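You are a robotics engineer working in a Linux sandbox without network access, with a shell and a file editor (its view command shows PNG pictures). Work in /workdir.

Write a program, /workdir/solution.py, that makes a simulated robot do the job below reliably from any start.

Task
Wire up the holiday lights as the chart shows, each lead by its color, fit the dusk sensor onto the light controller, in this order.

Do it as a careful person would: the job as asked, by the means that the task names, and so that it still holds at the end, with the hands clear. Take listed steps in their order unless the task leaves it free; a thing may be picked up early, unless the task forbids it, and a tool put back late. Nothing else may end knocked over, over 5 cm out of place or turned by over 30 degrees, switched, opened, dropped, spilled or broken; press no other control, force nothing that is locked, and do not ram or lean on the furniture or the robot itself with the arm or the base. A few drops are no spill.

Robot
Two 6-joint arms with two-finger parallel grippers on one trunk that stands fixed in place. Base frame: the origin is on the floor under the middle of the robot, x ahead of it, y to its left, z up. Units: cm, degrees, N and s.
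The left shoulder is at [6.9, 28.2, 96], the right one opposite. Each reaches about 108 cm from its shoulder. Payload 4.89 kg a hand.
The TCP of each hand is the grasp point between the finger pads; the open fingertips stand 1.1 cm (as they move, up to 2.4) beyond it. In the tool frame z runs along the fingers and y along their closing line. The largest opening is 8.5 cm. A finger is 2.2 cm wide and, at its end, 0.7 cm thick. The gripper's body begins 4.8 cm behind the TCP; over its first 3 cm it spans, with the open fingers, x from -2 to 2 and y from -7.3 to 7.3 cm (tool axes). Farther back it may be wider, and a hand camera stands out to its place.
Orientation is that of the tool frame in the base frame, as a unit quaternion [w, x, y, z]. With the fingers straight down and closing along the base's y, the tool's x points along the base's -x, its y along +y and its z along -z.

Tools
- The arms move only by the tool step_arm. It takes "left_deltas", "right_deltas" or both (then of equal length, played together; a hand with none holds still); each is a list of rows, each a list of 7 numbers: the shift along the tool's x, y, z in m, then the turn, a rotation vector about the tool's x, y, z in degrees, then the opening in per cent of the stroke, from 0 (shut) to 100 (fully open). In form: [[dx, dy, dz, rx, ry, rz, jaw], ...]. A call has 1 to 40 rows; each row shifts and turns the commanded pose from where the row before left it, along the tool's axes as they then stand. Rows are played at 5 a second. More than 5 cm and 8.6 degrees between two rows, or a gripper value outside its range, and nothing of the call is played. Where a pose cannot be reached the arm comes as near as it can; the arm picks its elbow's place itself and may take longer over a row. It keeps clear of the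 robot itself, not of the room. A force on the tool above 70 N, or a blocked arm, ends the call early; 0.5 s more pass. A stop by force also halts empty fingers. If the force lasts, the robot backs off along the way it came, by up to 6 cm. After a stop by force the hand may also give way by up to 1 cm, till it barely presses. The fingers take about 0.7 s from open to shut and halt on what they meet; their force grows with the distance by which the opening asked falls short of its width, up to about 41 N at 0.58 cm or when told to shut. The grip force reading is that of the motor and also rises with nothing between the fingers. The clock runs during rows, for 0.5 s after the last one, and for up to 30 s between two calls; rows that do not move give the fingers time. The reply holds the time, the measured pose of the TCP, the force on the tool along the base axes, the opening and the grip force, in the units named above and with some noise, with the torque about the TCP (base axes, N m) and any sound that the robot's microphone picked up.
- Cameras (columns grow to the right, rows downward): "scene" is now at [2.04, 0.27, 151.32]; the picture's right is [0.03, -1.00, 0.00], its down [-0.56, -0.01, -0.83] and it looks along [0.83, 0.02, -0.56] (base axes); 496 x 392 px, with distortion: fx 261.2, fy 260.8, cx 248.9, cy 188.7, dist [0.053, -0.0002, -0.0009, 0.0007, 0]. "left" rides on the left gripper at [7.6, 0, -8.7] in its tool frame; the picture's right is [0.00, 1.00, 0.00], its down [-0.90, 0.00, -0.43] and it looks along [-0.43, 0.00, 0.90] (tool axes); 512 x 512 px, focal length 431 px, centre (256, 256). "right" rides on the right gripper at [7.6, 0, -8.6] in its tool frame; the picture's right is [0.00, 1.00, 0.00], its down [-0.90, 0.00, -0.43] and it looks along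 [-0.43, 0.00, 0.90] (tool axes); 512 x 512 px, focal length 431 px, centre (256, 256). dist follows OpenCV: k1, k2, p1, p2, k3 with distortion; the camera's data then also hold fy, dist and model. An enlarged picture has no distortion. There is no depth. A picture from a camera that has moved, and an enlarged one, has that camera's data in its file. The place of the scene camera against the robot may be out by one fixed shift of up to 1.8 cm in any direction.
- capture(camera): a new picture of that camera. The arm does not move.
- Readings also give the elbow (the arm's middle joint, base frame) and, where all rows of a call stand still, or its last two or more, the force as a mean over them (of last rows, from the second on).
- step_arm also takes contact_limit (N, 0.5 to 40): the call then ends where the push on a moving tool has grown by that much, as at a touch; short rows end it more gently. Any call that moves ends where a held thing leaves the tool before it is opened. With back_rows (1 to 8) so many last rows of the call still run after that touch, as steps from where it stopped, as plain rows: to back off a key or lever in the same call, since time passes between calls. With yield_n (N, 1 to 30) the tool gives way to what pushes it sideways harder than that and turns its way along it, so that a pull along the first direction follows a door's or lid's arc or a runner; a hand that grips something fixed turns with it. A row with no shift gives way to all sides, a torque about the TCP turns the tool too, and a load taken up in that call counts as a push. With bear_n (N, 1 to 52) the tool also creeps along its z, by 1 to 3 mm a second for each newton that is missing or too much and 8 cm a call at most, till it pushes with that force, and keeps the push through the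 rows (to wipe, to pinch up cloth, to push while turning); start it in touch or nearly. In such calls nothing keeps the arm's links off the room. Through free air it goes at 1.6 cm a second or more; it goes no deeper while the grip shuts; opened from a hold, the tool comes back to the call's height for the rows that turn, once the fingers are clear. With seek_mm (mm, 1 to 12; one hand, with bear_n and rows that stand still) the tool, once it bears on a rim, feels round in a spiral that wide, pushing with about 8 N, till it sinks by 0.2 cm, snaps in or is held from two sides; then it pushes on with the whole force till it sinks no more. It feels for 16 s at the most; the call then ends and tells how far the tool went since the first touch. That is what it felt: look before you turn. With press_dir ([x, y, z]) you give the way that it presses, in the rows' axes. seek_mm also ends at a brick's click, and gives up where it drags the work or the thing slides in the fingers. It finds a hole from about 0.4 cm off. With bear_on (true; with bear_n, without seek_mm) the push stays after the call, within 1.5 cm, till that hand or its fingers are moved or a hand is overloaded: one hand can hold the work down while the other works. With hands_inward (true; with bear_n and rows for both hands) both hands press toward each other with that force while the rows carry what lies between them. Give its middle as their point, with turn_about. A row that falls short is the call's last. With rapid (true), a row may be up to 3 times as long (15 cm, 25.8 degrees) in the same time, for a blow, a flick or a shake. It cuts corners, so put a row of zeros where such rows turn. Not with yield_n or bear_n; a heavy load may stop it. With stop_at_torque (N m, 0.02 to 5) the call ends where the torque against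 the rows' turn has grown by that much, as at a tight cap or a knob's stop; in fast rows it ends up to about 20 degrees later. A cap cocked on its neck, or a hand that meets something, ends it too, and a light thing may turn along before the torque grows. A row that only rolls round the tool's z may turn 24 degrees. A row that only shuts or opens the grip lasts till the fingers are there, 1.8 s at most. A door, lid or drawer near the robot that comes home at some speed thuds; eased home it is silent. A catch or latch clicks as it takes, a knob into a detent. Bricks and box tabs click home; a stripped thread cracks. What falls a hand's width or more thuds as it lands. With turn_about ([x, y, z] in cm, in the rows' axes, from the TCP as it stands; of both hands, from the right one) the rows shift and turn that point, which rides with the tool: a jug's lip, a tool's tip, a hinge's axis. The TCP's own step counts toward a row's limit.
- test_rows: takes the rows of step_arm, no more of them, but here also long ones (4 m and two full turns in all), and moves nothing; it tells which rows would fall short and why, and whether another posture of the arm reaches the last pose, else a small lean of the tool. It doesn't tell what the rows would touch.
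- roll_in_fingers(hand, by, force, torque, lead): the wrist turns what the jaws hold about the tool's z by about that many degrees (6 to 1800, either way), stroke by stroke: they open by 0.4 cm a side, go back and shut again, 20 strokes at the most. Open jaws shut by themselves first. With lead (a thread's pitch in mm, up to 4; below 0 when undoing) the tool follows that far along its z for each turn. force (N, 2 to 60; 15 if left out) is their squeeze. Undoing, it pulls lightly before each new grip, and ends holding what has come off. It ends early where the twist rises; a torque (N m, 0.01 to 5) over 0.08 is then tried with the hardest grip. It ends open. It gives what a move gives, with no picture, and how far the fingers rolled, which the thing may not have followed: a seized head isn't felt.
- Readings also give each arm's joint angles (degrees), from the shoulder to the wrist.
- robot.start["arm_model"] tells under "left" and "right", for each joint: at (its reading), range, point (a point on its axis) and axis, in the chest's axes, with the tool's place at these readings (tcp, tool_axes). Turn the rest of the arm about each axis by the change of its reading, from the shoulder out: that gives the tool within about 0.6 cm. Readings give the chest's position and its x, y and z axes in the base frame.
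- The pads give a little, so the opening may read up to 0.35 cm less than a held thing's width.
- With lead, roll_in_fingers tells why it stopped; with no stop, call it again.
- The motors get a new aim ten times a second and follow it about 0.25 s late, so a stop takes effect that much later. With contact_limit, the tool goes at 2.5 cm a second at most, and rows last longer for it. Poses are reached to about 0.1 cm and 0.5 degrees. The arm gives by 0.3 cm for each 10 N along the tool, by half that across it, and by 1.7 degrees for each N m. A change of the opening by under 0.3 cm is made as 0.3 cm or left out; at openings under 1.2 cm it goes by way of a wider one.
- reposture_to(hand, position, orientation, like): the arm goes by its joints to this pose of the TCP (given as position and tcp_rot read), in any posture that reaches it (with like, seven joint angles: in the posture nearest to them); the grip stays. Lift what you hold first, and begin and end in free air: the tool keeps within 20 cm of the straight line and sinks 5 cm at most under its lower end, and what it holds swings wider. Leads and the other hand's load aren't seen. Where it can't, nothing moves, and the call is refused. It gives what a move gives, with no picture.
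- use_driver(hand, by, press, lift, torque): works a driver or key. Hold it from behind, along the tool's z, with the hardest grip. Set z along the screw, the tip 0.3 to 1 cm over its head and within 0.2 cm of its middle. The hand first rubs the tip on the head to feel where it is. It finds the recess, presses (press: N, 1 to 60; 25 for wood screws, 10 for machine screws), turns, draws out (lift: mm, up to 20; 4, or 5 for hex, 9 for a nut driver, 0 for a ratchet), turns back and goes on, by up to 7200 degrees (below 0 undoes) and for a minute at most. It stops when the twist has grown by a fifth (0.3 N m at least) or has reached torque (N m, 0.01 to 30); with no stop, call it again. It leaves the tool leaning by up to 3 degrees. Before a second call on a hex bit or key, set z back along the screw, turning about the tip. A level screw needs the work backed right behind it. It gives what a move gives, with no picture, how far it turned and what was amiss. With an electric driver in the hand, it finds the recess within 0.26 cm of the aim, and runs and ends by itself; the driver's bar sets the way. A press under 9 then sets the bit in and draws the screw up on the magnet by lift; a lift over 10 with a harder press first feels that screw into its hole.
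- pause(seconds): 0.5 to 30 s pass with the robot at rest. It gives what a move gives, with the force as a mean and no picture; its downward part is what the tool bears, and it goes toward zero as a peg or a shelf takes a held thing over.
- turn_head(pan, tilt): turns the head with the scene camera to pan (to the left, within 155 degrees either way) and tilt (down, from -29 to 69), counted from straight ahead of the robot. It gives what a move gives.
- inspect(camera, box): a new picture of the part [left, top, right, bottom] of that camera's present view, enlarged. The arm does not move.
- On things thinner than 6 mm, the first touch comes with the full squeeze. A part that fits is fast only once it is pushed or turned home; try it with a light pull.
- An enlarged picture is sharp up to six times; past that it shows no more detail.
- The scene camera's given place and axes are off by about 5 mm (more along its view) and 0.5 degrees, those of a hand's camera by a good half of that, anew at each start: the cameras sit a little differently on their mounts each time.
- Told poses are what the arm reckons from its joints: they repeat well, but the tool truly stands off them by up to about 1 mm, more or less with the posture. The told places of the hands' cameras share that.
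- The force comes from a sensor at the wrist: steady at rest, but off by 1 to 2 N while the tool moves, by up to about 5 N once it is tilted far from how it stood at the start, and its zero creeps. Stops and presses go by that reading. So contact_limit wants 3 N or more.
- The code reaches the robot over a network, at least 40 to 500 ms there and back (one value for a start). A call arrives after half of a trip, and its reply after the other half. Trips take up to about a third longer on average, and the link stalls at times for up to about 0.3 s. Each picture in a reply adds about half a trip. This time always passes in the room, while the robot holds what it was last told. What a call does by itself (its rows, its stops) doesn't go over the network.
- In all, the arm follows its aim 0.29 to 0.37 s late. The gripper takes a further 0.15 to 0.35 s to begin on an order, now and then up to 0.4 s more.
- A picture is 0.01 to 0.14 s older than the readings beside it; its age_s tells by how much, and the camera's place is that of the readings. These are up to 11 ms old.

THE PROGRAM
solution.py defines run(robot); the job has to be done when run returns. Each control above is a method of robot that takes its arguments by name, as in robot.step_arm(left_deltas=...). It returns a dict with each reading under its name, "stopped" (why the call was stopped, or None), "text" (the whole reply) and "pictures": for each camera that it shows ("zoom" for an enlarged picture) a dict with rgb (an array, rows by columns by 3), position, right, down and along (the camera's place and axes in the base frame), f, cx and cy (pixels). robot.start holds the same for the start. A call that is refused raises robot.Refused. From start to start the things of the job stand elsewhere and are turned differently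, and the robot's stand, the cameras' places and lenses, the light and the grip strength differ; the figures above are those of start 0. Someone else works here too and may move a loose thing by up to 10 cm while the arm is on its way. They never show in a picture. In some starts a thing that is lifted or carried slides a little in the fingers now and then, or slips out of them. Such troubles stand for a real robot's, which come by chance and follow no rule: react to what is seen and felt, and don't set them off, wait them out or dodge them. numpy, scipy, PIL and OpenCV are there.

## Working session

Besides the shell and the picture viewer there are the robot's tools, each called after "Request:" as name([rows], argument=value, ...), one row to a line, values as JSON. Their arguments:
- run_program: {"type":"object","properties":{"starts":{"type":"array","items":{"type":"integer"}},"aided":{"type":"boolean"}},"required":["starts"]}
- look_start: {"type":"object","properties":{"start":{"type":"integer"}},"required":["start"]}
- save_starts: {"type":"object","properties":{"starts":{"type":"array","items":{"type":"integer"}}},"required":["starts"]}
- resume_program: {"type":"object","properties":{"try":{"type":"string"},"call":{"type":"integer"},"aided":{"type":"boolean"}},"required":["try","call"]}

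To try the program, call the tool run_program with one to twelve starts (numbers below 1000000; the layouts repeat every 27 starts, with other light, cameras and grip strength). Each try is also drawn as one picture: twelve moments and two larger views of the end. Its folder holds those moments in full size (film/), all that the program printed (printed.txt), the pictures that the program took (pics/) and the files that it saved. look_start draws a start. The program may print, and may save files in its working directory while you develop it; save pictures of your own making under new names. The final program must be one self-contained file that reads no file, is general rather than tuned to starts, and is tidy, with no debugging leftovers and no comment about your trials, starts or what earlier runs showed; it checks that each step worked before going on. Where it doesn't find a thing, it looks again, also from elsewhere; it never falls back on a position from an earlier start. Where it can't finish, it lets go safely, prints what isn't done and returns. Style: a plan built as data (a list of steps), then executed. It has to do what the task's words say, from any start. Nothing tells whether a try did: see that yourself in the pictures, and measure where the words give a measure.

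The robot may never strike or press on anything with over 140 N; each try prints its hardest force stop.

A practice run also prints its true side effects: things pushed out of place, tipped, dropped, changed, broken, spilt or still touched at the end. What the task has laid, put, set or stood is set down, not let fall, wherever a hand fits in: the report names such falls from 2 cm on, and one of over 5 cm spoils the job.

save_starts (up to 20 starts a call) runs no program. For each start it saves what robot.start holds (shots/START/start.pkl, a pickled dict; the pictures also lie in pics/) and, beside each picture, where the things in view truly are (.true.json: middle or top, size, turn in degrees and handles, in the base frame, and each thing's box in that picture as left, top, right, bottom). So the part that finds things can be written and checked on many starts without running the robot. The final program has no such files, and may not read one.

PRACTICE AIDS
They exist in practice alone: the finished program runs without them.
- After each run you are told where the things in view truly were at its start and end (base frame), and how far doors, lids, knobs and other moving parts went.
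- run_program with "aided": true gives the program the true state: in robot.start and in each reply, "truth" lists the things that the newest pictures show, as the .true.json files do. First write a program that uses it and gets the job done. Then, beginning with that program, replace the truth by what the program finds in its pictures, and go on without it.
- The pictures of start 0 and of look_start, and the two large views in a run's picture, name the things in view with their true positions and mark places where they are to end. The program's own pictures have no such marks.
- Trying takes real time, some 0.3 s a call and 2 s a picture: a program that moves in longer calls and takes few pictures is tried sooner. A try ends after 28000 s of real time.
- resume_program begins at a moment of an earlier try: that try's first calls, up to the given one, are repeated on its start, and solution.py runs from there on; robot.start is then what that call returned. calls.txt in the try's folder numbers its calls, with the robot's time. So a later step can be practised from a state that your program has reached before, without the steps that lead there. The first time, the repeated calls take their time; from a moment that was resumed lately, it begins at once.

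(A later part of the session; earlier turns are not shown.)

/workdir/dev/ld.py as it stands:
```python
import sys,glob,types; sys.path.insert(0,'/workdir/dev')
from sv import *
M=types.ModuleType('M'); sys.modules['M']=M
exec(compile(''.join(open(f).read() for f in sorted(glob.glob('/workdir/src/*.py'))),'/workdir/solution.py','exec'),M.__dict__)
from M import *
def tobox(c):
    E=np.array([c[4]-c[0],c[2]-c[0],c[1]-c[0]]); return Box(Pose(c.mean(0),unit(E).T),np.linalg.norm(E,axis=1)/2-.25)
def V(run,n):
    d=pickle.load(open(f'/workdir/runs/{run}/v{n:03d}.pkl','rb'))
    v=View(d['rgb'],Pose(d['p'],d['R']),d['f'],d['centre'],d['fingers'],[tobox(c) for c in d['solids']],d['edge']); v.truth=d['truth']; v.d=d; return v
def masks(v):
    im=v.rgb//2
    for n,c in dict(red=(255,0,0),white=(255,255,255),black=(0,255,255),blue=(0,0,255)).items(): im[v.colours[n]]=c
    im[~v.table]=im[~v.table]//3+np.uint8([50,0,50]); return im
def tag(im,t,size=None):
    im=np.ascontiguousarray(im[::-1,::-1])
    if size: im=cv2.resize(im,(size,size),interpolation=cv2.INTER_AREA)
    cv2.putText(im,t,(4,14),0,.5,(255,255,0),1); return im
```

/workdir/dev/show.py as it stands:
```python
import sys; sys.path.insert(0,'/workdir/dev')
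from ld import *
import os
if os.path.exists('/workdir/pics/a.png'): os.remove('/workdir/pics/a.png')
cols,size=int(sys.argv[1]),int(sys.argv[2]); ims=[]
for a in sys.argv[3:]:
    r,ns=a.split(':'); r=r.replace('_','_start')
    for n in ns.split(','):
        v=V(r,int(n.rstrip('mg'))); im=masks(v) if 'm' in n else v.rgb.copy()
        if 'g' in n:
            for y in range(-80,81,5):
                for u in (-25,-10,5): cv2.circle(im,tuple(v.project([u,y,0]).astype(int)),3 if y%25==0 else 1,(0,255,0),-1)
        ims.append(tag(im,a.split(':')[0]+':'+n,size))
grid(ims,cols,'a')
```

Request:
run_program(starts=[1126,1132,1129,1107,1108,1109,1110,1111,1112,1113,1114,1115])

```text
start 1126: the program ran to its end; ended at 741 s after 282 calls; force stops 0; side effects: none; picture: runs/033_start1126/film.png
truly, at the start (base frame, cm): red lead middle [62.3, -0.4, 73.3]; red plug middle [70.9, 10.6, 73.7], turned -84.0 degrees; red plug middle [72.9, -9.3, 73.7], turned -84.0 degrees; white lead middle [65.3, 16.9, 73.3]; white plug middle [68.9, 30.2, 73.7], turned -62.0 degrees; white plug middle [78.5, 12.7, 73.7], turned -62.0 degrees; black lead middle [63.6, -27.1, 73.3]; black plug middle [72.3, -16.4, 73.7], turned -85.0 degrees; black plug middle [74.0, -36.4, 73.7], turned -85.0 degrees; light controller middle [88.0, 0.0, 77.2], turned -90.0 degrees; dusk sensor middle [93.2, -37.6, 74.4], turned 92.0 degrees
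truly, at the end (base frame, cm): red lead middle [75.5, 18.0, 76.3]; red plug middle [81.6, 6.0, 76.8], turned -91.0 degrees; red plug middle [81.6, 33.5, 76.8], turned -89.0 degrees; white lead middle [74.4, -12.2, 75.8]; white plug middle [81.6, -23.0, 76.8], turned -91.0 degrees; black lead middle [74.7, 9.2, 74.8]; black plug middle [81.6, -6.0, 76.8], turned -91.0 degrees; black plug middle [81.6, 20.5, 76.8], turned -90.0 degrees; light controller middle [88.0, 0.0, 77.2], turned -90.0 degrees
Done.

start 1132: the program ran to its end; ended at 741 s after 282 calls; force stops 0; side effects: none; picture: runs/033_start1132/film.png
truly, at the start (base frame, cm): red lead middle [62.1, -3.5, 73.3]; red plug middle [71.1, 7.1, 73.7], turned -87.0 degrees; red plug middle [72.2, -12.9, 73.7], turned -87.0 degrees; white lead middle [67.4, 14.9, 73.3]; white plug middle [75.6, 26.0, 73.7], turned -83.0 degrees; white plug middle [78.2, 6.1, 73.7], turned -83.0 degrees; black lead middle [72.6, -32.9, 73.3]; black plug middle [78.4, -20.3, 73.7], turned -71.0 degrees; black plug middle [84.9, -39.2, 73.7], turned -71.0 degrees; light controller middle [88.0, 0.0, 77.2], turned -90.0 degrees; dusk sensor middle [91.7, -35.4, 74.4], turned -122.0 degrees
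truly, at the end (base frame, cm): red lead middle [74.0, 19.5, 75.0]; red plug middle [81.6, 33.5, 76.8], turned -90.0 degrees; white lead middle [77.9, -7.7, 78.1]; white plug middle [81.5, -22.9, 76.8], turned -94.0 degrees; black lead middle [75.0, 9.1, 74.6]; black plug middle [81.5, 20.5, 76.7], turned -90.0 degrees; light controller middle [88.0, 0.0, 77.2], turned -90.0 degrees
Done.

start 1129: the program ran to its end; ended at 1341 s after 552 calls; force stops 1, the hardest at 70 N; side effects: none; picture: runs/033_start1129/film.png
truly, at the start (base frame, cm): red lead middle [64.3, 10.0, 73.4]; red plug middle [67.4, 23.5, 73.7], turned -60.0 degrees; red plug middle [77.4, 6.2, 73.7], turned -59.0 degrees; white lead middle [65.0, 32.7, 73.7]; white plug middle [75.0, 42.3, 73.7], turned -93.0 degrees; white plug middle [73.8, 22.3, 73.7], turned -93.0 degrees; black lead middle [66.3, -8.6, 73.4]; black plug middle [77.5, -1.0, 73.8], turned -104.0 degrees; black plug middle [73.6, -20.2, 73.7], turned -101.0 degrees; light controller middle [88.0, 10.0, 77.2], turned -90.0 degrees; dusk sensor middle [86.2, -29.0, 74.4], turned 174.0 degrees
truly, at the end (base frame, cm): red lead middle [74.7, 27.5, 75.0]; red plug middle [81.4, 43.4, 76.8], turned 87.0 degrees; white lead middle [74.0, -3.6, 74.7]; white plug middle [81.6, -13.0, 76.8], turned -90.0 degrees; black lead middle [63.0, 36.3, 73.3]; black plug middle [77.6, 34.3, 73.9], turned 107.0 degrees; black plug middle [66.8, 42.0, 73.7], turned 77.0 degrees; light controller middle [88.0, 10.0, 77.2], turned -90.0 degrees
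Not done: plug the black lead into output 3; plug the black lead into cane; chec

start 1107: the program ran to its end; ended at 775 s after 276 calls; force stops 0; side effects: none; picture: runs/033_start1107/film.png
truly, at the start (base frame, cm): red lead middle [67.4, 3.4, 73.3]; red plug middle [76.8, 13.4, 73.7], turned -89.0 degrees; red plug middle [77.0, -6.6, 73.7], turned -89.0 degrees; white lead middle [73.5, 40.0, 73.3]; white plug middle [85.8, 46.3, 73.7], turned -109.0 degrees; white plug middle [79.2, 27.4, 73.7], turned -109.0 degrees; black lead middle [72.3, -26.7, 73.3]; black plug middle [75.7, -13.3, 73.7], turned -61.0 degrees; black plug middle [85.5, -30.8, 73.7], turned -60.0 degrees; light controller middle [93.0, 5.0, 77.2], turned -90.0 degrees; dusk sensor middle [86.8, -42.5, 74.4], turned 66.0 degrees
truly, at the end (base frame, cm): red lead middle [79.0, 24.5, 75.0]; white lead middle [79.9, -4.2, 76.9]; white plug middle [86.5, -17.9, 76.8], turned -93.0 degrees; white plug middle [86.6, 4.9, 76.8], turned -89.0 degrees; black lead middle [79.8, 14.2, 74.9]; black plug middle [86.6, -1.0, 76.8], turned -91.0 degrees; light controller middle [93.0, 5.0, 77.2], turned -90.0 degrees
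Done.

start 1108: the program ran to its end; ended at 802 s after 313 calls; force stops 0; side effects: none; picture: runs/033_start1108/film.png
truly, at the start (base frame, cm): red lead middle [66.7, -1.3, 73.3]; red plug middle [74.3, 10.3, 73.7], turned -80.0 degrees; red plug middle [77.9, -9.4, 73.7], turned -80.0 degrees; white lead middle [61.3, 28.2, 73.3]; white plug middle [69.6, 39.1, 73.7], turned -84.0 degrees; white plug middle [71.9, 19.3, 73.7], turned -84.0 degrees; black lead middle [64.7, -25.9, 73.3]; black plug middle [76.8, -19.4, 73.7], turned -108.0 degrees; black plug middle [70.6, -38.4, 73.7], turned -108.0 degrees; light controller middle [88.0, 0.0, 77.2], turned -90.0 degrees; dusk sensor middle [77.9, -3.3, 74.4], turned 76.0 degrees
truly, at the end (base frame, cm): red lead middle [73.8, 19.5, 75.1]; red plug middle [81.6, 33.5, 76.8], turned -90.0 degrees; white lead middle [74.1, -14.0, 74.8]; white plug middle [81.4, -23.0, 76.8], turned -90.0 degrees; black lead middle [74.5, 9.1, 74.8]; black plug middle [81.5, -6.0, 76.8], turned -92.0 degrees; black plug middle [81.5, 20.5, 76.8], turned -90.0 degrees; light controller middle [88.0, 0.0, 77.2], turned -90.0 degrees
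Done.

start 1109: the program ran to its end; ended at 695 s after 293 calls; force stops 0; side effects: none; picture: runs/033_start1109/film.png
truly, at the start (base frame, cm): red lead middle [66.8, -3.1, 73.3]; red plug middle [76.3, 7.0, 73.7], turned -90.0 degrees; red plug middle [76.4, -13.0, 73.7], turned -90.0 degrees; white lead middle [58.8, 20.1, 73.0]; white plug middle [63.2, 33.1, 73.7], turned -65.0 degrees; white plug middle [71.6, 15.0, 73.7], turned -65.0 degrees; black lead middle [65.3, -25.8, 73.3]; black plug middle [77.3, -19.0, 73.7], turned -107.0 degrees; black plug middle [71.6, -38.2, 73.7], turned -107.0 degrees; light controller middle [88.0, 0.0, 77.2], turned -90.0 degrees
truly, at the end (base frame, cm): red lead middle [73.8, 19.5, 75.0]; white lead middle [73.4, -12.5, 74.7]; white plug middle [81.5, -23.0, 76.9], turned -90.0 degrees; black lead middle [74.5, 9.1, 75.0]; black plug middle [81.6, -6.0, 76.8], turned -91.0 degrees; light controller middle [88.0, 0.0, 77.2], turned -90.0 degrees
Done.

start 1110: the program ran to its end; ended at 643 s after 275 calls; force stops 0; side effects: none; picture: runs/033_start1110/film.png
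truly, at the start (base frame, cm): red lead middle [63.2, -1.3, 73.3]; red plug middle [73.7, 6.1, 73.7], turned -97.0 degrees; red plug middle [71.2, -13.8, 73.7], turned -97.0 degrees; white lead middle [65.1, 27.1, 73.3]; white plug middle [77.6, 33.1, 73.7], turned -111.0 degrees; white plug middle [70.5, 14.3, 73.7], turned -111.0 degrees; black lead middle [57.6, -26.0, 72.7]; black plug middle [62.8, -13.2, 73.7], turned -69.0 degrees; black plug middle [70.1, -31.9, 73.7], turned -69.0 degrees; light controller middle [88.0, 0.0, 77.2], turned -90.0 degrees; dusk sensor middle [77.6, -23.9, 74.4], turned 126.0 degrees
truly, at the end (base frame, cm): red lead middle [73.9, 20.2, 74.9]; white lead middle [73.4, -9.8, 76.5]; white plug middle [81.5, -23.0, 76.8], turned -91.0 degrees; black lead middle [74.6, 9.2, 74.9]; black plug middle [81.5, -6.0, 76.8], turned -92.0 degrees; light controller middle [88.0, 0.0, 77.2], turned -90.0 degrees
Done.

start 1111: the program ran to its end; ended at 660 s after 282 calls; force stops 0; side effects: none; picture: runs/033_start1111/film.png
truly, at the start (base frame, cm): red lead middle [62.4, -7.3, 73.3]; red plug middle [75.5, -3.0, 73.7], turned -118.0 degrees; red plug middle [66.1, -20.6, 73.7], turned -118.0 degrees; white lead middle [61.1, 20.7, 73.3]; white plug middle [73.2, 27.3, 73.7], turned -108.0 degrees; white plug middle [67.1, 8.3, 73.7], turned -108.0 degrees; black lead middle [67.8, -30.6, 73.3]; black plug middle [76.9, -18.2, 73.7], turned -90.0 degrees; black plug middle [76.9, -38.2, 73.7], turned -90.0 degrees; light controller middle [88.0, -10.0, 77.2], turned -90.0 degrees; dusk sensor middle [78.4, -30.9, 74.4], turned -146.0 degrees
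truly, at the end (base frame, cm): red lead middle [73.7, 9.5, 75.1]; red plug middle [81.6, 23.5, 76.8], turned -90.0 degrees; white lead middle [74.4, -23.0, 75.7]; white plug middle [81.6, -33.0, 76.8], turned -91.0 degrees; black lead middle [74.5, -1.1, 75.1]; light controller middle [88.0, -10.0, 77.2], turned -90.0 degrees
Done.

start 1112: the program ran to its end; ended at 763 s after 273 calls; force stops 0; side effects: none; picture: runs/033_start1112/film.png
truly, at the start (base frame, cm): red lead middle [66.5, -5.6, 73.3]; red plug middle [73.1, 6.5, 73.7], turned -75.0 degrees; red plug middle [78.3, -12.8, 73.7], turned -75.0 degrees; white lead middle [65.2, 19.4, 73.3]; white plug middle [68.4, 32.9, 73.7], turned -60.0 degrees; white plug middle [78.5, 15.6, 73.7], turned -60.0 degrees; black lead middle [71.1, -28.2, 73.3]; black plug middle [79.4, -17.2, 73.7], turned -83.0 degrees; black plug middle [81.7, -37.0, 73.7], turned -83.0 degrees; light controller middle [88.0, 0.0, 77.2], turned -90.0 degrees
truly, at the end (base frame, cm): red lead middle [73.9, 19.5, 75.0]; red plug middle [81.6, 33.5, 76.8], turned -89.0 degrees; white lead middle [74.5, -14.3, 74.6]; white plug middle [81.5, -23.0, 76.7], turned -89.0 degrees; black lead middle [74.7, 9.2, 74.8]; black plug middle [81.6, -6.0, 76.8], turned -91.0 degrees; black plug middle [81.5, 20.5, 76.8], turned -90.0 degrees; light controller middle [88.0, 0.0, 77.2], turned -90.0 degrees
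Done.

start 1113: the program ran to its end; ended at 610 s after 247 calls; force stops 0; side effects: none; picture: runs/033_start1113/film.png
truly, at the start (base frame, cm): red lead middle [72.3, 5.1, 73.3]; red plug middle [83.6, 13.1, 73.7], turned -101.0 degrees; red plug middle [79.8, -6.6, 73.7], turned -101.0 degrees; white lead middle [61.4, 26.3, 72.4]; white plug middle [67.7, 38.6, 73.7], turned -74.0 degrees; white plug middle [73.2, 19.4, 73.7], turned -74.0 degrees; black lead middle [69.8, -22.3, 73.3]; black plug middle [81.9, -15.7, 73.7], turned -108.0 degrees; black plug middle [75.9, -34.7, 73.7], turned -108.0 degrees; light controller middle [93.0, 5.0, 77.2], turned -90.0 degrees
truly, at the end (base frame, cm): red lead middle [78.9, 24.5, 74.9]; red plug middle [86.6, 38.5, 76.7], turned -90.0 degrees; red plug middle [86.6, 11.0, 76.8], turned -90.0 degrees; white lead middle [78.9, -8.9, 74.7]; white plug middle [86.5, -18.0, 76.8], turned -90.0 degrees; white plug middle [86.6, 4.9, 76.8], turned -89.0 degrees; black lead middle [79.7, 14.2, 74.9]; black plug middle [86.6, -1.0, 76.8], turned -91.0 degrees; black plug middle [86.6, 25.5, 76.8], turned -90.0 degrees; light controller middle [93.0, 5.0, 77.2], turned -90.0 degrees
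Not done: fit the dusk sensor

start 1114: the program ran to its end; ended at 719 s after 265 calls; force stops 0; side effects: none; picture: runs/033_start1114/film.png
truly, at the start (base frame, cm): red lead middle [66.3, -4.0, 73.3]; red plug middle [74.4, 7.2, 73.7], turned -82.0 degrees; red plug middle [77.1, -12.7, 73.7], turned -82.0 degrees; white lead middle [67.3, 27.8, 73.3]; white plug middle [77.5, 37.1, 73.7], turned -94.0 degrees; white plug middle [76.1, 17.2, 73.7], turned -94.0 degrees; black lead middle [56.3, -26.1, 72.7]; black plug middle [65.3, -15.7, 73.7], turned -88.0 degrees; black plug middle [66.1, -35.7, 73.7], turned -88.0 degrees; light controller middle [88.0, 0.0, 77.2], turned -90.0 degrees; dusk sensor middle [79.6, -40.5, 74.4], turned 139.0 degrees
truly, at the end (base frame, cm): red lead middle [73.9, 19.5, 75.0]; white lead middle [72.9, -11.9, 75.5]; white plug middle [81.5, -23.0, 76.8], turned -90.0 degrees; black lead middle [74.7, 9.2, 74.9]; light controller middle [88.0, 0.0, 77.2], turned -90.0 degrees
Done.

start 1115: the program ran to its end; ended at 767 s after 310 calls; force stops 0; side effects: none; picture: runs/033_start1115/film.png
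truly, at the start (base frame, cm): red lead middle [69.1, 6.3, 73.3]; red plug middle [81.3, 12.8, 73.7], turned -108.0 degrees; red plug middle [75.0, -6.2, 73.7], turned -108.0 degrees; white lead middle [68.4, 27.9, 73.3]; white plug middle [74.1, 40.5, 73.7], turned -71.0 degrees; white plug middle [80.7, 21.6, 73.7], turned -71.0 degrees; black lead middle [79.0, -21.6, 73.3]; black plug middle [86.4, -10.0, 73.7], turned -79.0 degrees; black plug middle [90.3, -29.6, 73.7], turned -79.0 degrees; light controller middle [93.0, 5.0, 77.2], turned -90.0 degrees; dusk sensor middle [83.3, -17.4, 74.4], turned 81.0 degrees
truly, at the end (base frame, cm): red lead middle [79.0, 24.5, 75.0]; red plug middle [86.6, 38.5, 76.8], turned -90.0 degrees; white lead middle [79.2, -7.8, 75.8]; white plug middle [86.5, -18.0, 76.8], turned -92.0 degrees; white plug middle [86.6, 4.9, 76.8], turned -89.0 degrees; black lead middle [79.7, 14.1, 74.6]; black plug middle [86.6, -1.0, 76.8], turned -91.0 degrees; light controller middle [93.0, 5.0, 77.2], turned -90.0 degrees
Done.
```

```bash
cd /workdir; python dev/sum.py 033
```

```text
033_start1107 ^^ok1 ^ok1 ^^ok1 ^ok1 ^^ok1 ^ok1 ^ok1
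033_start1108 
  !81 v24 measure tree's socket: the tree's socket is not seen; ^^ok1 ^ok1 ^^ok1 ^ok1 ^^ok1 ^ok1 ^ok1
033_start1109 ^ok1 ^ok1 ^^ok1 ^ok1 ^^ok1 ^ok1 ^ok1
033_start1110 ^^ok1 ^ok1 ^^ok1 ^ok1 ^ok1 ^ok1 ^NO1 pressTrue
033_start1111 ^^ok1 ^ok1 ^^ok1 ^ok1 ^^ok1 ^ok1 ^ok1
033_start1112 ^ok1 ^ok1 ^^ok1 ^ok1 ^^ok1 ^ok1 ^^ok1
033_start1113 ^ok1 ^ok1 ^^ok1 ^ok1 ^^ok1 ^ok1 
  !598 v48 fit dusk sensor: the blue sensor slipped out of the fingers; 
  !602 v48 fit dusk sensor: there is no clear way for the arm; + + + + + +
033_start1114 ^^ok1 ^ok1 ^^ok1 ^ok1 ^ok1 ^ok1 ^ok1
033_start1115 ^^^ok1 ^ok1 ^^ok1 ^ok1 ^^ok1 ^ok1 ^ok1
033_start1126 ^^ok1 ^ok1 ^^ok1 ^ok1 ^^ok1 ^ok1 ^ok1
033_start1129 ^^ok1 ^ok1 ^
  !324 v33 red output 1: the fingers did not get hold of the red plug; + 
  !362 v38 red output 1: unwind; ^^^
  !510 v48 red output 1: the red plug slipped out of the fingers; ^ok1 ^ok1 (re60)^
  !722 v64 black output 3: the black plug slipped out of the fingers; ^
  !767 v71 black output 3: the left arm was stopped on its way; 
  !788 v74 black output 3: tilted [-8.38 23.15  0.99] 12; ^
  !817 v75 black output 3: the left arm was stopped on its way; 
  !858 v81 black output 3: tilted [-8.01 23.59  0.93] 8; ^
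  !878 v82 black output 3: the left arm was stopped on its way; 
  !912 v88 black output 3: tilted [-6.3  23.23  0.93] 9; ^
  !934 v89 black output 3: the left arm was stopped on its way; 
  !956 v92 black output 3: tilted [-5.56 23.18  0.92] 11; ^
  !984 v93 black output 3: the left arm was stopped on its way; 
  !1020 v97 black output 3: tilted [-5.51 23.45  0.92] 10; ^
  !1049 v98 black output 3: the left arm was stopped on its way; 
  !1085 v102 black output 3: tilted [-5.53 23.7   0.91] 10; ^
  !1115 v103 black output 3: the left arm was stopped on its way; 
  !1152 v107 black output 3: tilted [-5.51 23.87  0.94] 10; ^
  !1181 v108 black output 3: the left arm was stopped on its way; 
  !1218 v112 black output 3: tilted [-5.55 24.08  0.94] 10; ^
  !1251 v113 black output 3: the left arm was stopped on its way; 
  !1287 v117 black output 3: tilted [-5.48 24.29  0.96] 11; ^
  !1319 v118 black output 3: the left arm was stopped on its way;
033_start1132 ^^ok1 ^ok1 ^^ok1 ^ok1 ^^ok1 ^ok1 ^ok1
```

```bash
cd /workdir; grep -n "" runs/033_start1113/log.txt | awk -F'[][]' '$2>=560' | cut -c1-200 | head -n 50; python dev/show.py 3 420 033_1113:46,47,48
```

```text
296:[560]     . l 6 [-10.4  -23.01  17.47] hd0 tilt22 F [ 0.2 -0.1  0.2] w 8.5  
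297:[560]   look 45 left
298:[560] STEP fit the dusk sensor cpu16
299:[565]     . l 20 [-37.6   45.07  33.1 ] hd-1 tilt10 F [-0.6 -0.8  0.1] w 8.5  
300:[569]     . r 16 [ -1.6  -11.4   29.09] hd-0 tilt8 F [ 0.5 -0.3  0.5] w 8.53  
301:[569]   look 46 right
302:[569]    found blue sensor [ 16.32 -11.37   1.4 ] hd0 up1 mis0.04
303:[572]     . r 11 [-18.4  -44.1   29.27] hd0 tilt8 F [0.4 0.  0.6] w 8.53  
304:[572]   look 47 right
305:[572]  take blue sensor [ 16.32 -11.37   1.4 ] hd0 up1 mis0.04
306:[579]     . r 4 [-18.38 -44.08  29.27] hd0 tilt8 F [0.4 0.3 0.3] w 4.61  
307:[586]     . r 29 [ 10.96 -11.16   9.05] hd166 tilt41 F [ 2.2 -0.5  1.9] w 4.61  
308:[586]   look 48 right
309:[586]    found blue sensor [ 16.41 -11.37   1.4 ] hd0 up1 mis0.04
310:[589]     . r 3 [ 14.17 -11.38   5.45] hd166 tilt40 F [ 2.3 -1.1  1.1] w 4.61  
311:[592]     . r 13 [ 15.55 -11.27   3.63] hd166 tilt40 F [2.5 0.  1.4] w 4.61  
312:[594]     . r 4 [ 15.55 -11.28   3.6 ] hd166 tilt41 F [ 2.5 -0.7  0.9] w 3.35  
313:[596]     . r 3 [ 13.58 -11.2    6.06] hd166 tilt41 F [ 2.1 -0.2  1.4] w 0.0  STOP stopped in row 2 (right hand): the held thing left the tool; the commanded pose is now the measured one
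314:[598] SETBACK the blue sensor slipped out of the fingers
315:[598] PRINT fit the dusk sensor: the blue sensor slipped out of the fingers
316:[598]  let_go
317:[600]     . r 4 [ 13.57 -11.22   6.08] hd166 tilt41 F [ 2.3 -0.4  0.6] w 2.88  
318:[602]     . r 9 [  9.   -11.05  11.32] hd166 tilt41 F [ 3.  -1.   0.6] w 2.88  
319:[602] STEP fit the dusk sensor cpu21
320:[602] SETBACK there is no clear way for the arm
321:[602] PRINT fit the dusk sensor: there is no clear way for the arm
322:[602]  let_go
323:[602] STEP fit the dusk sensor cpu21
324:[602] SETBACK there is no clear way for the arm
325:[602] PRINT fit the dusk sensor: there is no clear way for the arm
326:[602]  let_go
327:[602] STEP fit the dusk sensor cpu21
328:[602] SETBACK there is no clear way for the arm
329:[602] PRINT fit the dusk sensor: there is no clear way for the arm
330:[602]  let_go
331:[602] STEP fit the dusk sensor cpu21
332:[602] SETBACK there is no clear way for the arm
333:[602] PRINT fit the dusk sensor: there is no clear way for the arm
334:[602]  let_go
335:[602] STEP fit the dusk sensor cpu21
336:[602] SETBACK there is no clear way for the arm
337:[602] PRINT fit the dusk sensor: there is no clear way for the arm
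338:[602]  let_go
339:[602] STEP fit the dusk sensor cpu22
340:[602] SETBACK there is no clear way for the arm
341:[602] PRINT fit the dusk sensor: there is no clear way for the arm
342:[602]  let_go
343:[602] STEP fit the dusk sensor cpu22
344:[602] SETBACK there is no clear way for the arm
345:[602] PRINT fit the dusk sensor: there is no clear way for the arm
```

View /workdir/runs/033_start1113/film.png

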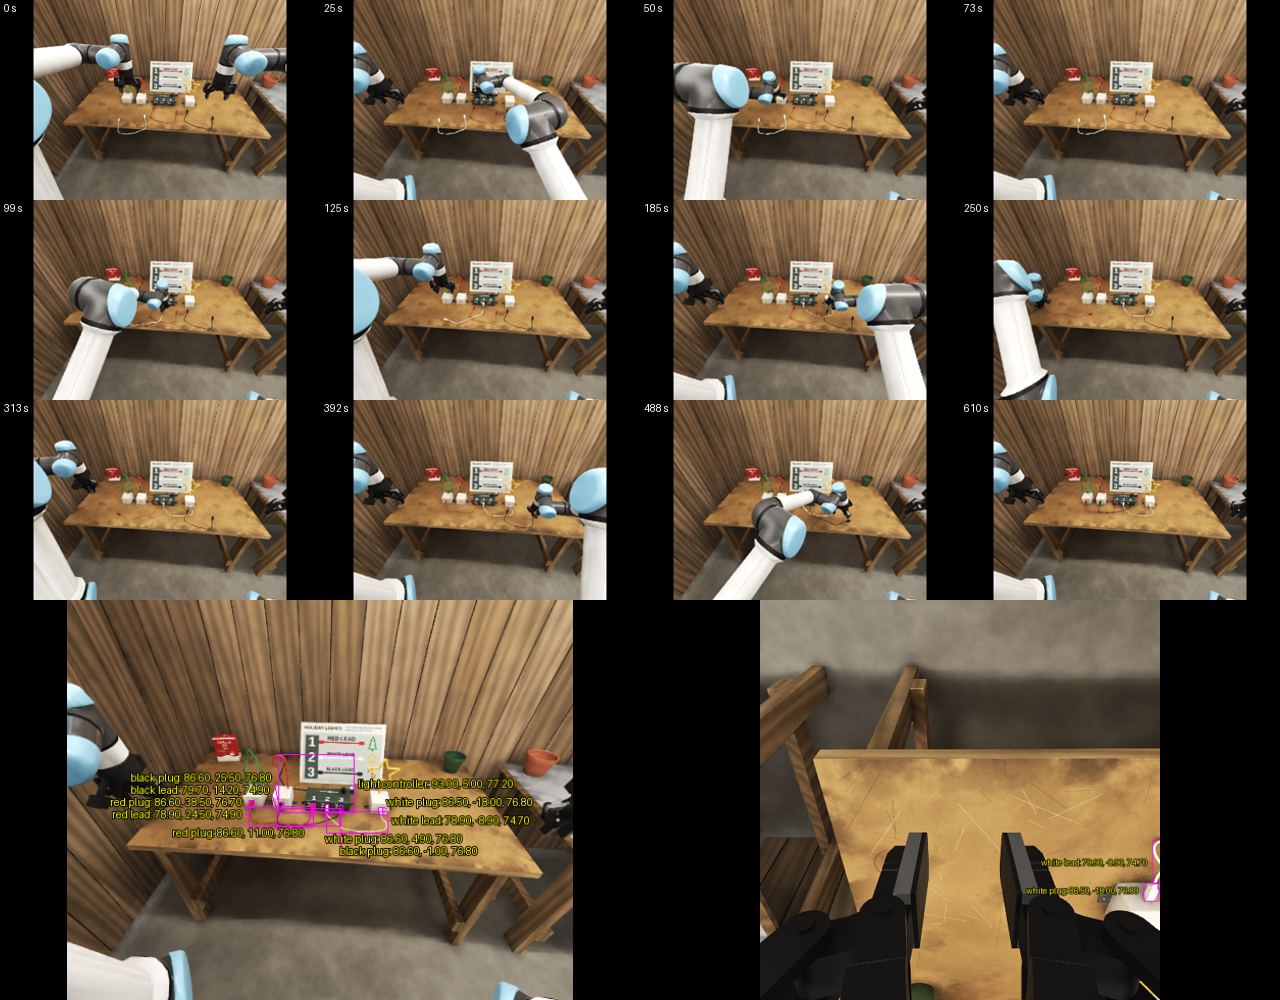

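```bash
cd /workdir; grep -v "^\[[0-9]*\]     \. .*[0-9] *$" runs/033_start1129/log.txt | awk -F'[][]' '$2>=110 && $2<=830' | grep -v PRINT | cut -c1-210 | sed 's/stopped in row//; s/the commanded pose is now the measured one//' | grep -v "  look" | head -n 120
```

```text
[114] STEP plug the white lead into output 2 cpu4
[119]    found white plug [-12.7   65.93   0.7 ] hd71 up1 mis0.04
[119]    found white plug [-10.49  27.37   0.7 ] hd-62 up1 mis0.05
[119]  take white plug [-10.49  27.37   0.7 ] hd-62 up1 mis0.05
[125]    found white plug [-10.52  27.4    0.7 ] hd-63 up1 mis0.07
[136]  took left hold [-0.27  0.    2.11] goal [-1.4  0.   3.8] 0
[152]  push [-4.4  0.   3.8]
[159]     . l 25 [-2.5  -0.02  5.8 ] hd-0 tilt14 F [-1.   0.7 -0.5] w 1.4  STOP  20 (left hand): the force on the tool changed by as much as was asked; the commanded pose now lies on the row's lin
[163]     . l 2 [-2.06 -0.02  5.83] hd-0 tilt14 F [-16.9   1.9   0.4] w 1.4 snap 
[168]  push_home True snap [ 4.4 -2.3 -2.6]
[173] STEP plug the white lead into star cpu5
[179]    found white plug [-14.74  28.34   0.7 ] hd62 up1 mis0.03
[179]  take white plug [-14.74  28.34   0.7 ] hd62 up1 mis0.03
[184]    found white plug [-14.81  28.54   0.7 ] hd64 up1 mis0.05
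[196]  took left hold [-0.24 -0.    2.16] goal [ -1.4  -23.01   3.8 ] 0
[220]  push [-11.  -30.    3.8]
[227]  push [ -4.4  -23.01   3.8 ]
[234]     . l 26 [ -2.13 -23.04   5.78] hd-0 tilt15 F [-2.9  1.   0.1] w 1.4 snap STOP  23 (left hand): the force on the tool changed by as much as was asked; the commanded pose now lies on the ro
[239]  push_home True snap [ 2.5 -0.5 -1. ]
[244] STEP draw the red lead free cpu7
[249]    found red plug [-15.51  13.56   0.7 ] hd32 up1 mis0.05
[249]    found red plug [-5.62 -3.75  0.7 ] hd29 up1 mis0.13
[252]    found red plug [-5.53 -3.7   0.7 ] hd30 up1 mis0.06
[257]  take red plug [-15.51  13.56   0.7 ] hd32 up1 mis0.05
[263]    found red plug [-15.53  13.56   0.7 ] hd32 up1 mis0.05
[275]  took left hold [-0.27 -0.    2.14] goal [-12.7  66.    0.7] 75
[305] STEP plug the red lead into output 1 cpu9
[310]    found red plug [-12.69  65.7    0.7 ] hd74 up1 mis0.04
[310]    found red plug [-8.33 27.49  0.7 ] hd-51 up1 mis0.06
[310]  take red plug [-8.33 27.49  0.7 ] hd-51 up1 mis0.06
[316]    found red plug [-8.32 27.52  0.7 ] hd-52 up1 mis0.06
[322]     . l 12 [-8.95 28.39  3.98] hd-52 tilt15 F [-1.3  0.7  1.3] w 2.84  STOP  7 (left hand): the force on the tool changed by as much as was asked; the commanded pose now lies on the row's li
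[324] SETBACK the fingers did not get hold of the red plug
[324]  let_go
[327] STEP plug the red lead into output 1 cpu10
[331]    found red plug [-12.67  65.48   0.7 ] hd73 up1 mis0.03
[331]    found red plug [-8.24 27.43  0.7 ] hd-50 up1 mis0.05
[335]    found red plug [-8.13 27.55  0.7 ] hd-47 up1 mis0.15
[338]    found red plug [-8.25 27.47  0.7 ] hd-50 up1 mis0.05
[338]  take red plug [-8.24 27.43  0.7 ] hd-50 up1 mis0.05
[345]    found red plug [-8.26 27.38  0.7 ] hd-50 up1 mis0.06
[350]     . l 13 [-9.4  28.75  3.93] hd130 tilt25 F [-1.6  1.3  1.2] w 2.88  STOP  7 (left hand): the force on the tool changed by as much as was asked; the commanded pose now lies on the row's li
[353] SETBACK the fingers did not get hold of the red plug
[353]  let_go
[362]    found red plug [-12.59  65.22   0.7 ] hd72 up1 mis0.04
[362]    found red plug [-8.13 27.36  0.7 ] hd-48 up1 mis0.06
[362] SETBACK unwind
[366]  take red plug [-12.59  65.22   0.7 ] hd72 up1 mis0.04
[373]    found red plug [-12.64  65.29   0.7 ] hd73 up1 mis0.05
[385]  took left hold [-0.31 -0.    2.15] goal [-8.2  6.   0.7] -75
[424]    found red plug [-8.38  8.12  0.7 ] hd-56 up1 mis0.04
[424]    found red plug [-9.71 28.92  0.7 ] hd95 up1 mis0.05
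[427]  take red plug [-9.71 28.92  0.7 ] hd95 up1 mis0.05
[433]    found red plug [-9.79 28.97  0.7 ] hd96 up1 mis0.04
[445]  took left hold [-0.26  0.    2.15] goal [-12.7  50.    0.7] 75
[465] STEP plug the red lead into output 1 cpu16
[470]    found red plug [-12.87  49.13   0.7 ] hd99 up1 mis0.04
[470]    found red plug [-11.55  28.14   0.7 ] hd-40 up1 mis0.05
[473]    found red plug [-11.58  28.19   0.7 ] hd-41 up1 mis0.05
[476]    found red plug [-11.59  28.16   0.7 ] hd-41 up1 mis0.05
[482]    found red plug [-11.78  27.95   0.7 ] hd-44 up1 mis0.12
[482]  take red plug [-11.55  28.14   0.7 ] hd-40 up1 mis0.05
[488]    found red plug [-11.57  28.12   0.7 ] hd-41 up1 mis0.09
[496]     . l 4 [-12.17  28.68   2.68] hd-41 tilt15 F [-1.3 -0.1  1.7] w 1.48  STOP  2 (left hand): the held thing left the tool; 
[500]  took left hold [-0.28  0.    2.14] goal [-1.4  6.   3.8] 0
[510] SETBACK the red plug slipped out of the fingers
[510]  let_go
[512] STEP plug the red lead into output 1 cpu19
[518]    found red plug [-14.92  35.14   0.7 ] hd111 up1 mis0.04
[518]    found red plug [-10.59  19.96   0.7 ] hd-3 up1 mis0.14
[521]    found red plug [-10.63  20.02   0.7 ] hd-3 up1 mis0.13
[525]    found red plug [-14.97  35.28   0.7 ] hd111 up1 mis0.09
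[525]    found red plug [-10.57  20.03   0.7 ] hd-2 up1 mis0.09
[530]    found red plug [-10.62  20.02   0.7 ] hd-3 up1 mis0.12
[534]    found red plug [-10.57  19.99   0.7 ] hd-3 up1 mis0.17
[534]  take red plug [-10.63  20.02   0.7 ] hd-3 up1 mis0.13
[541]    found red plug [-10.64  19.99   0.7 ] hd-3 up1 mis0.15
[547]     . l 12 [-11.44  20.07   2.9 ] hd-3 tilt15 F [-0.9  0.2  1.4] w 2.88  STOP  12 (left hand): the force on the tool changed by as much as was asked; the commanded pose now lies on the row's
[555]  took left hold [-0.18 -0.    2.46] goal [-1.4  6.   3.8] 0
[564]  push [-4.4  6.   3.8]
[571]     . l 26 [-2.36  5.95  6.26] hd-0 tilt14 F [-3.2  0.2 -0.5] w 1.4 snap STOP  21 (left hand): the force on the tool changed by as much as was asked; the commanded pose now lies on the row's
[574]  push_home True snap [ 2.4 -0.1 -1.1]
[579] STEP plug the red lead into tree cpu23
[584]    found red plug [-13.21  35.08   0.7 ] hd111 up1 mis0.04
[584]  take red plug [-13.21  35.08   0.7 ] hd111 up1 mis0.04
[591]    found red plug [-13.28  35.09   0.7 ] hd108 up1 mis0.07
[602]  took left hold [-0.2   0.    2.14] goal [-1.4  33.48  3.8 ] 0
[606]  push [-11.   36.    3.8]
[610]  push [-4.4  33.48  3.8 ]
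[617]     . l 26 [-2.03 33.46  5.84] hd-0 tilt14 F [-1.8  1.1  0.4] w 1.4 snap STOP  24 (left hand): the force on the tool changed by as much as was asked; the commanded pose now lies on the row's
[621]  push_home True snap [ 2.9  0.3 -0.7]
[626] STEP draw the black lead free cpu24
[632]    found black plug [-15.76   4.34   0.7 ] hd26 up1 mis0.04
[632]    found black plug [-6.06  8.71  0.7 ] hd-25 up1 mis0.06
[638]  take black plug [-6.06  8.71  0.7 ] hd-25 up1 mis0.06
[644]    found black plug [-15.85   4.22   0.7 ] hd27 up1 mis0.22
[646]    found black plug [-6.08  8.72  0.7 ] hd-24 up1 mis0.04
[646]    found black plug [-15.77   4.32   0.7 ] hd24 up1 mis0.05
[658]  took left hold [-0.22  0.    2.13] goal [-12.7  66.    0.7] 75
[692] STEP plug the black lead into output 3 cpu27
[697]    found black plug [-13.    64.97   0.7 ] hd113 up1 mis0.03
[697]    found black plug [-10.23  25.74   0.7 ] hd-67 up1 mis0.28
[700]    found black plug [-10.21  25.78   0.7 ] hd-69 up1 mis0.16
[703]    found black plug [-10.2   25.81   0.7 ] hd-67 up1 mis0.21
[703]  take black plug [-10.21  25.78   0.7 ] hd-69 up1 mis0.16
[710]    found black plug [-10.22  25.79   0.7 ] hd-70 up1 mis0.22
[720]     . l 3 [-10.54  26.8    4.16] hd-70 tilt15 F [-0.3  1.3  4.9] w 0.28  STOP  1 (left hand): the force on the tool passed its limit at 70 N (the readings are from after the stop); the comma
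[722] SETBACK the black plug slipped out of the fingers
[722]  let_go
[727] STEP plug the black lead into output 3 cpu29
[732]    found black plug [-13.04  63.98   0.7 ] hd118 up1 mis0.03
[735]    found black plug [-9.84 25.62  0.7 ] hd-63 up1 mis0.27
[738]    found black plug [-9.95 25.57  0.7 ] hd-68 up1 mis0.17
[740]    found black plug [-9.95 25.67  0.7 ] hd-66 up1 mis0.22
[742]    found black plug [-9.94 25.62  0.7 ] hd-63 up1 mis0.27
[745]    found black plug [-10.   25.6   0.7] hd-69 up1 mis0.14
[745]  take black plug [-9.95 25.57  0.7 ] hd-68 up1 mis0.17
[751]    found black plug [-9.99 25.64  0.7 ] hd-68 up1 mis0.21
[763]  took left hold [-0.26 -0.    2.17] goal [-1.4 -6.   3.8] 0
[765]     . l 19 [-10.58  25.09   7.13] hd-61 tilt15 F [ 2.   4.  -0.7] w 0.64  STOP  2 (left hand): the force on the tool changed by as much as was asked; the commanded pose now lies on the row's
```

```bash
cd /workdir; python dev/show.py 4 400 033_1129:28,29,31,32,37,41,45,50,57,62,66,72
```

```text
(no output)
```

View /workdir/pics/a.png

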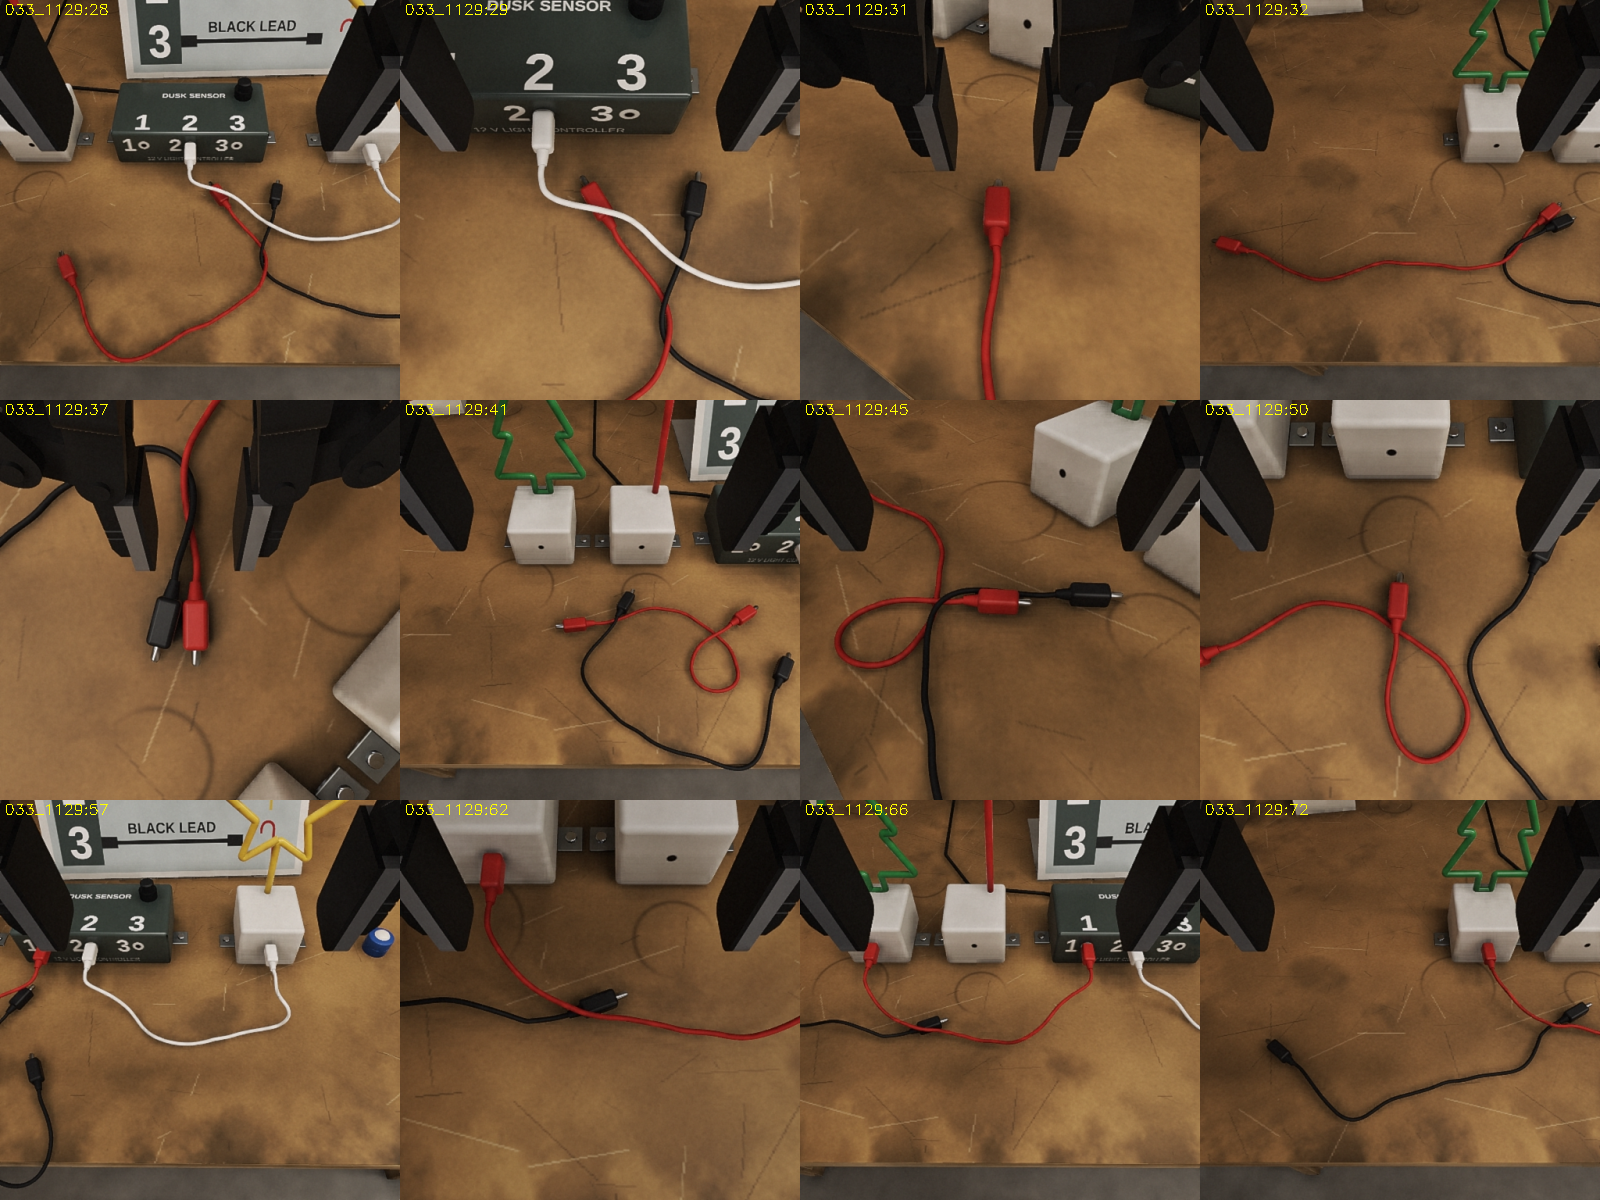

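```bash
cd /workdir; awk -F'[][]' '($2>=708 && $2<=726) || ($2>=750 && $2<=835) || ($2>=1290)' runs/033_start1129/log.txt | grep -v "PRINT\|found" | cut -c1-130 | head -n 90; python dev/show.py 4 400 033_1129:64,71,75,82,89,98,117,118
```

```text
[710]     . l 17 [-11.17  28.27   9.51] hd-69 tilt15 F [-1.2  0.1  0.5] w 2.88  
[710]   look 64 left
[713]     . l 3 [-10.71  27.16   4.78] hd-70 tilt15 F [-1.1  1.1  0.4] w 2.88  
[716]     . l 12 [-10.48  26.5    2.73] hd-70 tilt15 F [-1.6  0.8  1.9] w 2.88  
[719]     . l 4 [-10.46  26.51   2.82] hd-70 tilt15 F [-0.1  0.4  3.2] w 1.4  
[720]     . l 3 [-10.54  26.8    4.16] hd-70 tilt15 F [-0.3  1.3  4.9] w 0.28  STOP stopped in row 1 (left hand): the force on the
[722] SETBACK the black plug slipped out of the fingers
[722]  let_go
[724]     . l 4 [-10.52  26.76   3.95] hd-70 tilt15 F [-1.4  0.7  0.5] w 2.88  
[751]     . l 11 [-10.9   28.02   9.46] hd-68 tilt15 F [-1.   0.4  0.8] w 2.88  
[751]   look 71 left
[754]     . l 3 [-10.57  26.98   4.78] hd-68 tilt15 F [-1.3  0.9  0.5] w 2.88  
[757]     . l 12 [-10.29  26.36   2.76] hd-68 tilt15 F [-1.6  1.   1.5] w 2.88  
[760]     . l 4 [-10.26  26.4    2.73] hd-68 tilt15 F [-0.4  3.   1.9] w 1.4  
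[763]     . l 3 [-10.66  27.51   7.12] hd-68 tilt15 F [-1.2  0.2 -0.3] w 0.64  
[763]  took left hold [-0.26 -0.    2.17] goal [-1.4 -6.   3.8] 0
[765]     . l 19 [-10.58  25.09   7.13] hd-61 tilt15 F [ 2.   4.  -0.7] w 0.64  STOP stopped in row 2 (left hand): the force on th
[767] SETBACK the left arm was stopped on its way
[767]  let_go
[768]     . l 2 [-10.36  26.33   7.17] hd-68 tilt15 F [-1.7  0.1  0.1] w 0.64  
[770]     . l 2 [-10.26  26.39   3.95] hd-69 tilt15 F [-1.6  0.7  0.8] w 0.64  
[773]     . l 8 [-10.24  26.44   2.78] hd-69 tilt15 F [-1.5  0.2  4. ] w 0.64  
[775]     . l 4 [-10.33  26.43   2.69] hd-68 tilt15 F [-1.1  0.7  0.7] w 2.88  
[777]     . l 8 [-10.98  28.17   9.49] hd-68 tilt15 F [-1.2  0.5 -0.2] w 2.88  
[777] STEP plug the black lead into output 3 cpu32
[780]     . l 10 [-21.39  44.7   29.2 ] hd-0 tilt8 F [-0.7 -0.2  0.4] w 2.88  
[782]     . l 4 [-21.38  44.7   29.18] hd-0 tilt8 F [-0.8  0.1  0.3] w 8.48  
[782]   look 72 left
[785]     . l 9 [-13.48  20.21  12.57] hd28 tilt15 F [-0.8  0.5  0.2] w 8.48  
[785]   look 73 left
[788]     . l 7 [-6.36 22.99 13.79] hd0 tilt20 F [-0.3 -1.  -0.3] w 8.48  
[788]   look 74 left
[788] SETBACK tilted [-8.38 23.15  0.99] 12
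[788]  take black plug [-8.38 23.15  0.99] hd-64 up1 mis0.07
[791]     . l 4 [-6.36 22.99 13.8 ] hd0 tilt20 F [-0.1 -1.  -0.4] w 2.93  
[794]     . l 11 [-10.31  27.06   9.01] hd-64 tilt27 F [-1.6  1.2  0.8] w 2.93  
[794]   look 75 left
[797]     . l 3 [-9.37 25.23  4.61] hd-64 tilt27 F [-2.   1.6  1.2] w 2.93  
[800]     . l 12 [-8.8  24.26  2.81] hd-64 tilt27 F [-1.9  2.2  1.8] w 2.95  
[802]     . l 4 [-8.87 24.23  2.84] hd-64 tilt27 F [-2.4  0.8  3.9] w 1.4  
[805]     . l 3 [-9.84 26.29  7.14] hd-64 tilt27 F [-1.9  1.2  0.1] w 1.4  
[805]  took left hold [-0.23 -0.    2.19] goal [-1.4 -6.   3.8] 0
[807]     . l 2 [-10.97  26.22   7.13] hd-64 tilt27 F [-1.1  1.3  0.4] w 1.4  
[815]     . l 18 [-11.01   7.88   7.1 ] hd-26 tilt20 F [ 1.4  4.2 -0.2] w 1.4  STOP stopped in row 11 (left hand): the force on th
[817] SETBACK the left arm was stopped on its way
[817]  let_go
[824]     . l 10 [-11.11  24.07   7.23] hd-63 tilt27 F [-1.7  0.6  0.2] w 1.4  
[826]     . l 3 [-8.91 24.24  7.19] hd-64 tilt27 F [-2.1  1.1  0.5] w 1.4  
[828]     . l 2 [-8.88 24.23  4.04] hd-64 tilt27 F [-1.8  1.2  1. ] w 1.4  
[830]     . l 8 [-8.87 24.23  2.91] hd-64 tilt27 F [-1.4  1.5  1.3] w 1.4  
[832]     . l 4 [-8.87 24.24  2.91] hd-64 tilt27 F [-1.3  1.6  1.2] w 2.88  
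[835]     . l 8 [-10.31  27.09   9.11] hd-64 tilt27 F [-1.3  1.2  0.3] w 2.88  
[835] STEP plug the black lead into output 3 cpu35
[1290]     . l 4 [-6.26 30.18 12.55] hd-80 tilt15 F [-2.1  0.2  0.4] w 2.95  
[1294]     . l 15 [-9.65 23.35  9.  ] hd13 tilt26 F [-1.6  1.   0.8] w 2.95  
[1294]   look 118 left
[1298]     . l 3 [-7.47 23.77  4.74] hd13 tilt26 F [-1.7  0.4  1.1] w 2.95  
[1301]     . l 12 [-6.82 24.    3.03] hd13 tilt26 F [-1.7  0.8  1.3] w 2.95  STOP stopped in row 12 (left hand): the force on the 
[1303]     . l 2 [-6.82 24.01  3.05] hd13 tilt26 F [-1.5  0.7  1.1] w 2.95  
[1305]     . l 4 [-6.8  24.07  3.11] hd13 tilt26 F [-1.2  2.4  2.1] w 1.4  
[1308]     . l 3 [-8.97 23.56  7.46] hd13 tilt26 F [-1.5  0.8  0. ] w 1.4  
[1308]  took left hold [-0.26 -0.    2.52] goal [-1.4 -6.   3.8] 0
[1310]     . l 3 [-10.93  23.61   7.49] hd13 tilt26 F [-0.7  1.   0.1] w 1.4  
[1318]     . l 16 [-10.85   6.61   7.53] hd5 tilt20 F [-0.2  3.6 -0.1] w 1.4  STOP stopped in row 10 (left hand): the force on the
[1319] SETBACK the left arm was stopped on its way
[1319]  let_go
[1327]     . l 10 [-11.04  23.87   7.44] hd12 tilt26 F [-1.6  0.1  0.8] w 1.4  
[1330]     . l 4 [-6.8  24.03  7.51] hd13 tilt26 F [-1.8  0.5  0.1] w 1.4  
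[1332]     . l 2 [-6.7  24.01  4.27] hd13 tilt26 F [-1.9  0.7  0.8] w 1.4  
[1334]     . l 7 [-6.78 23.95  3.11] hd13 tilt26 F [-1.4  1.   1.1] w 1.4  
[1336]     . l 4 [-6.78 23.95  3.11] hd13 tilt26 F [-1.3  0.7  1. ] w 2.88  
[1338]     . l 8 [-9.81 23.28  9.36] hd13 tilt26 F [-1.3  0.8  0.2] w 2.88  
[1341]     . l 11 [-33.02  39.95  33.1 ] hd0 tilt10 F [-1.2  0.1  0.3] w 2.88  
```

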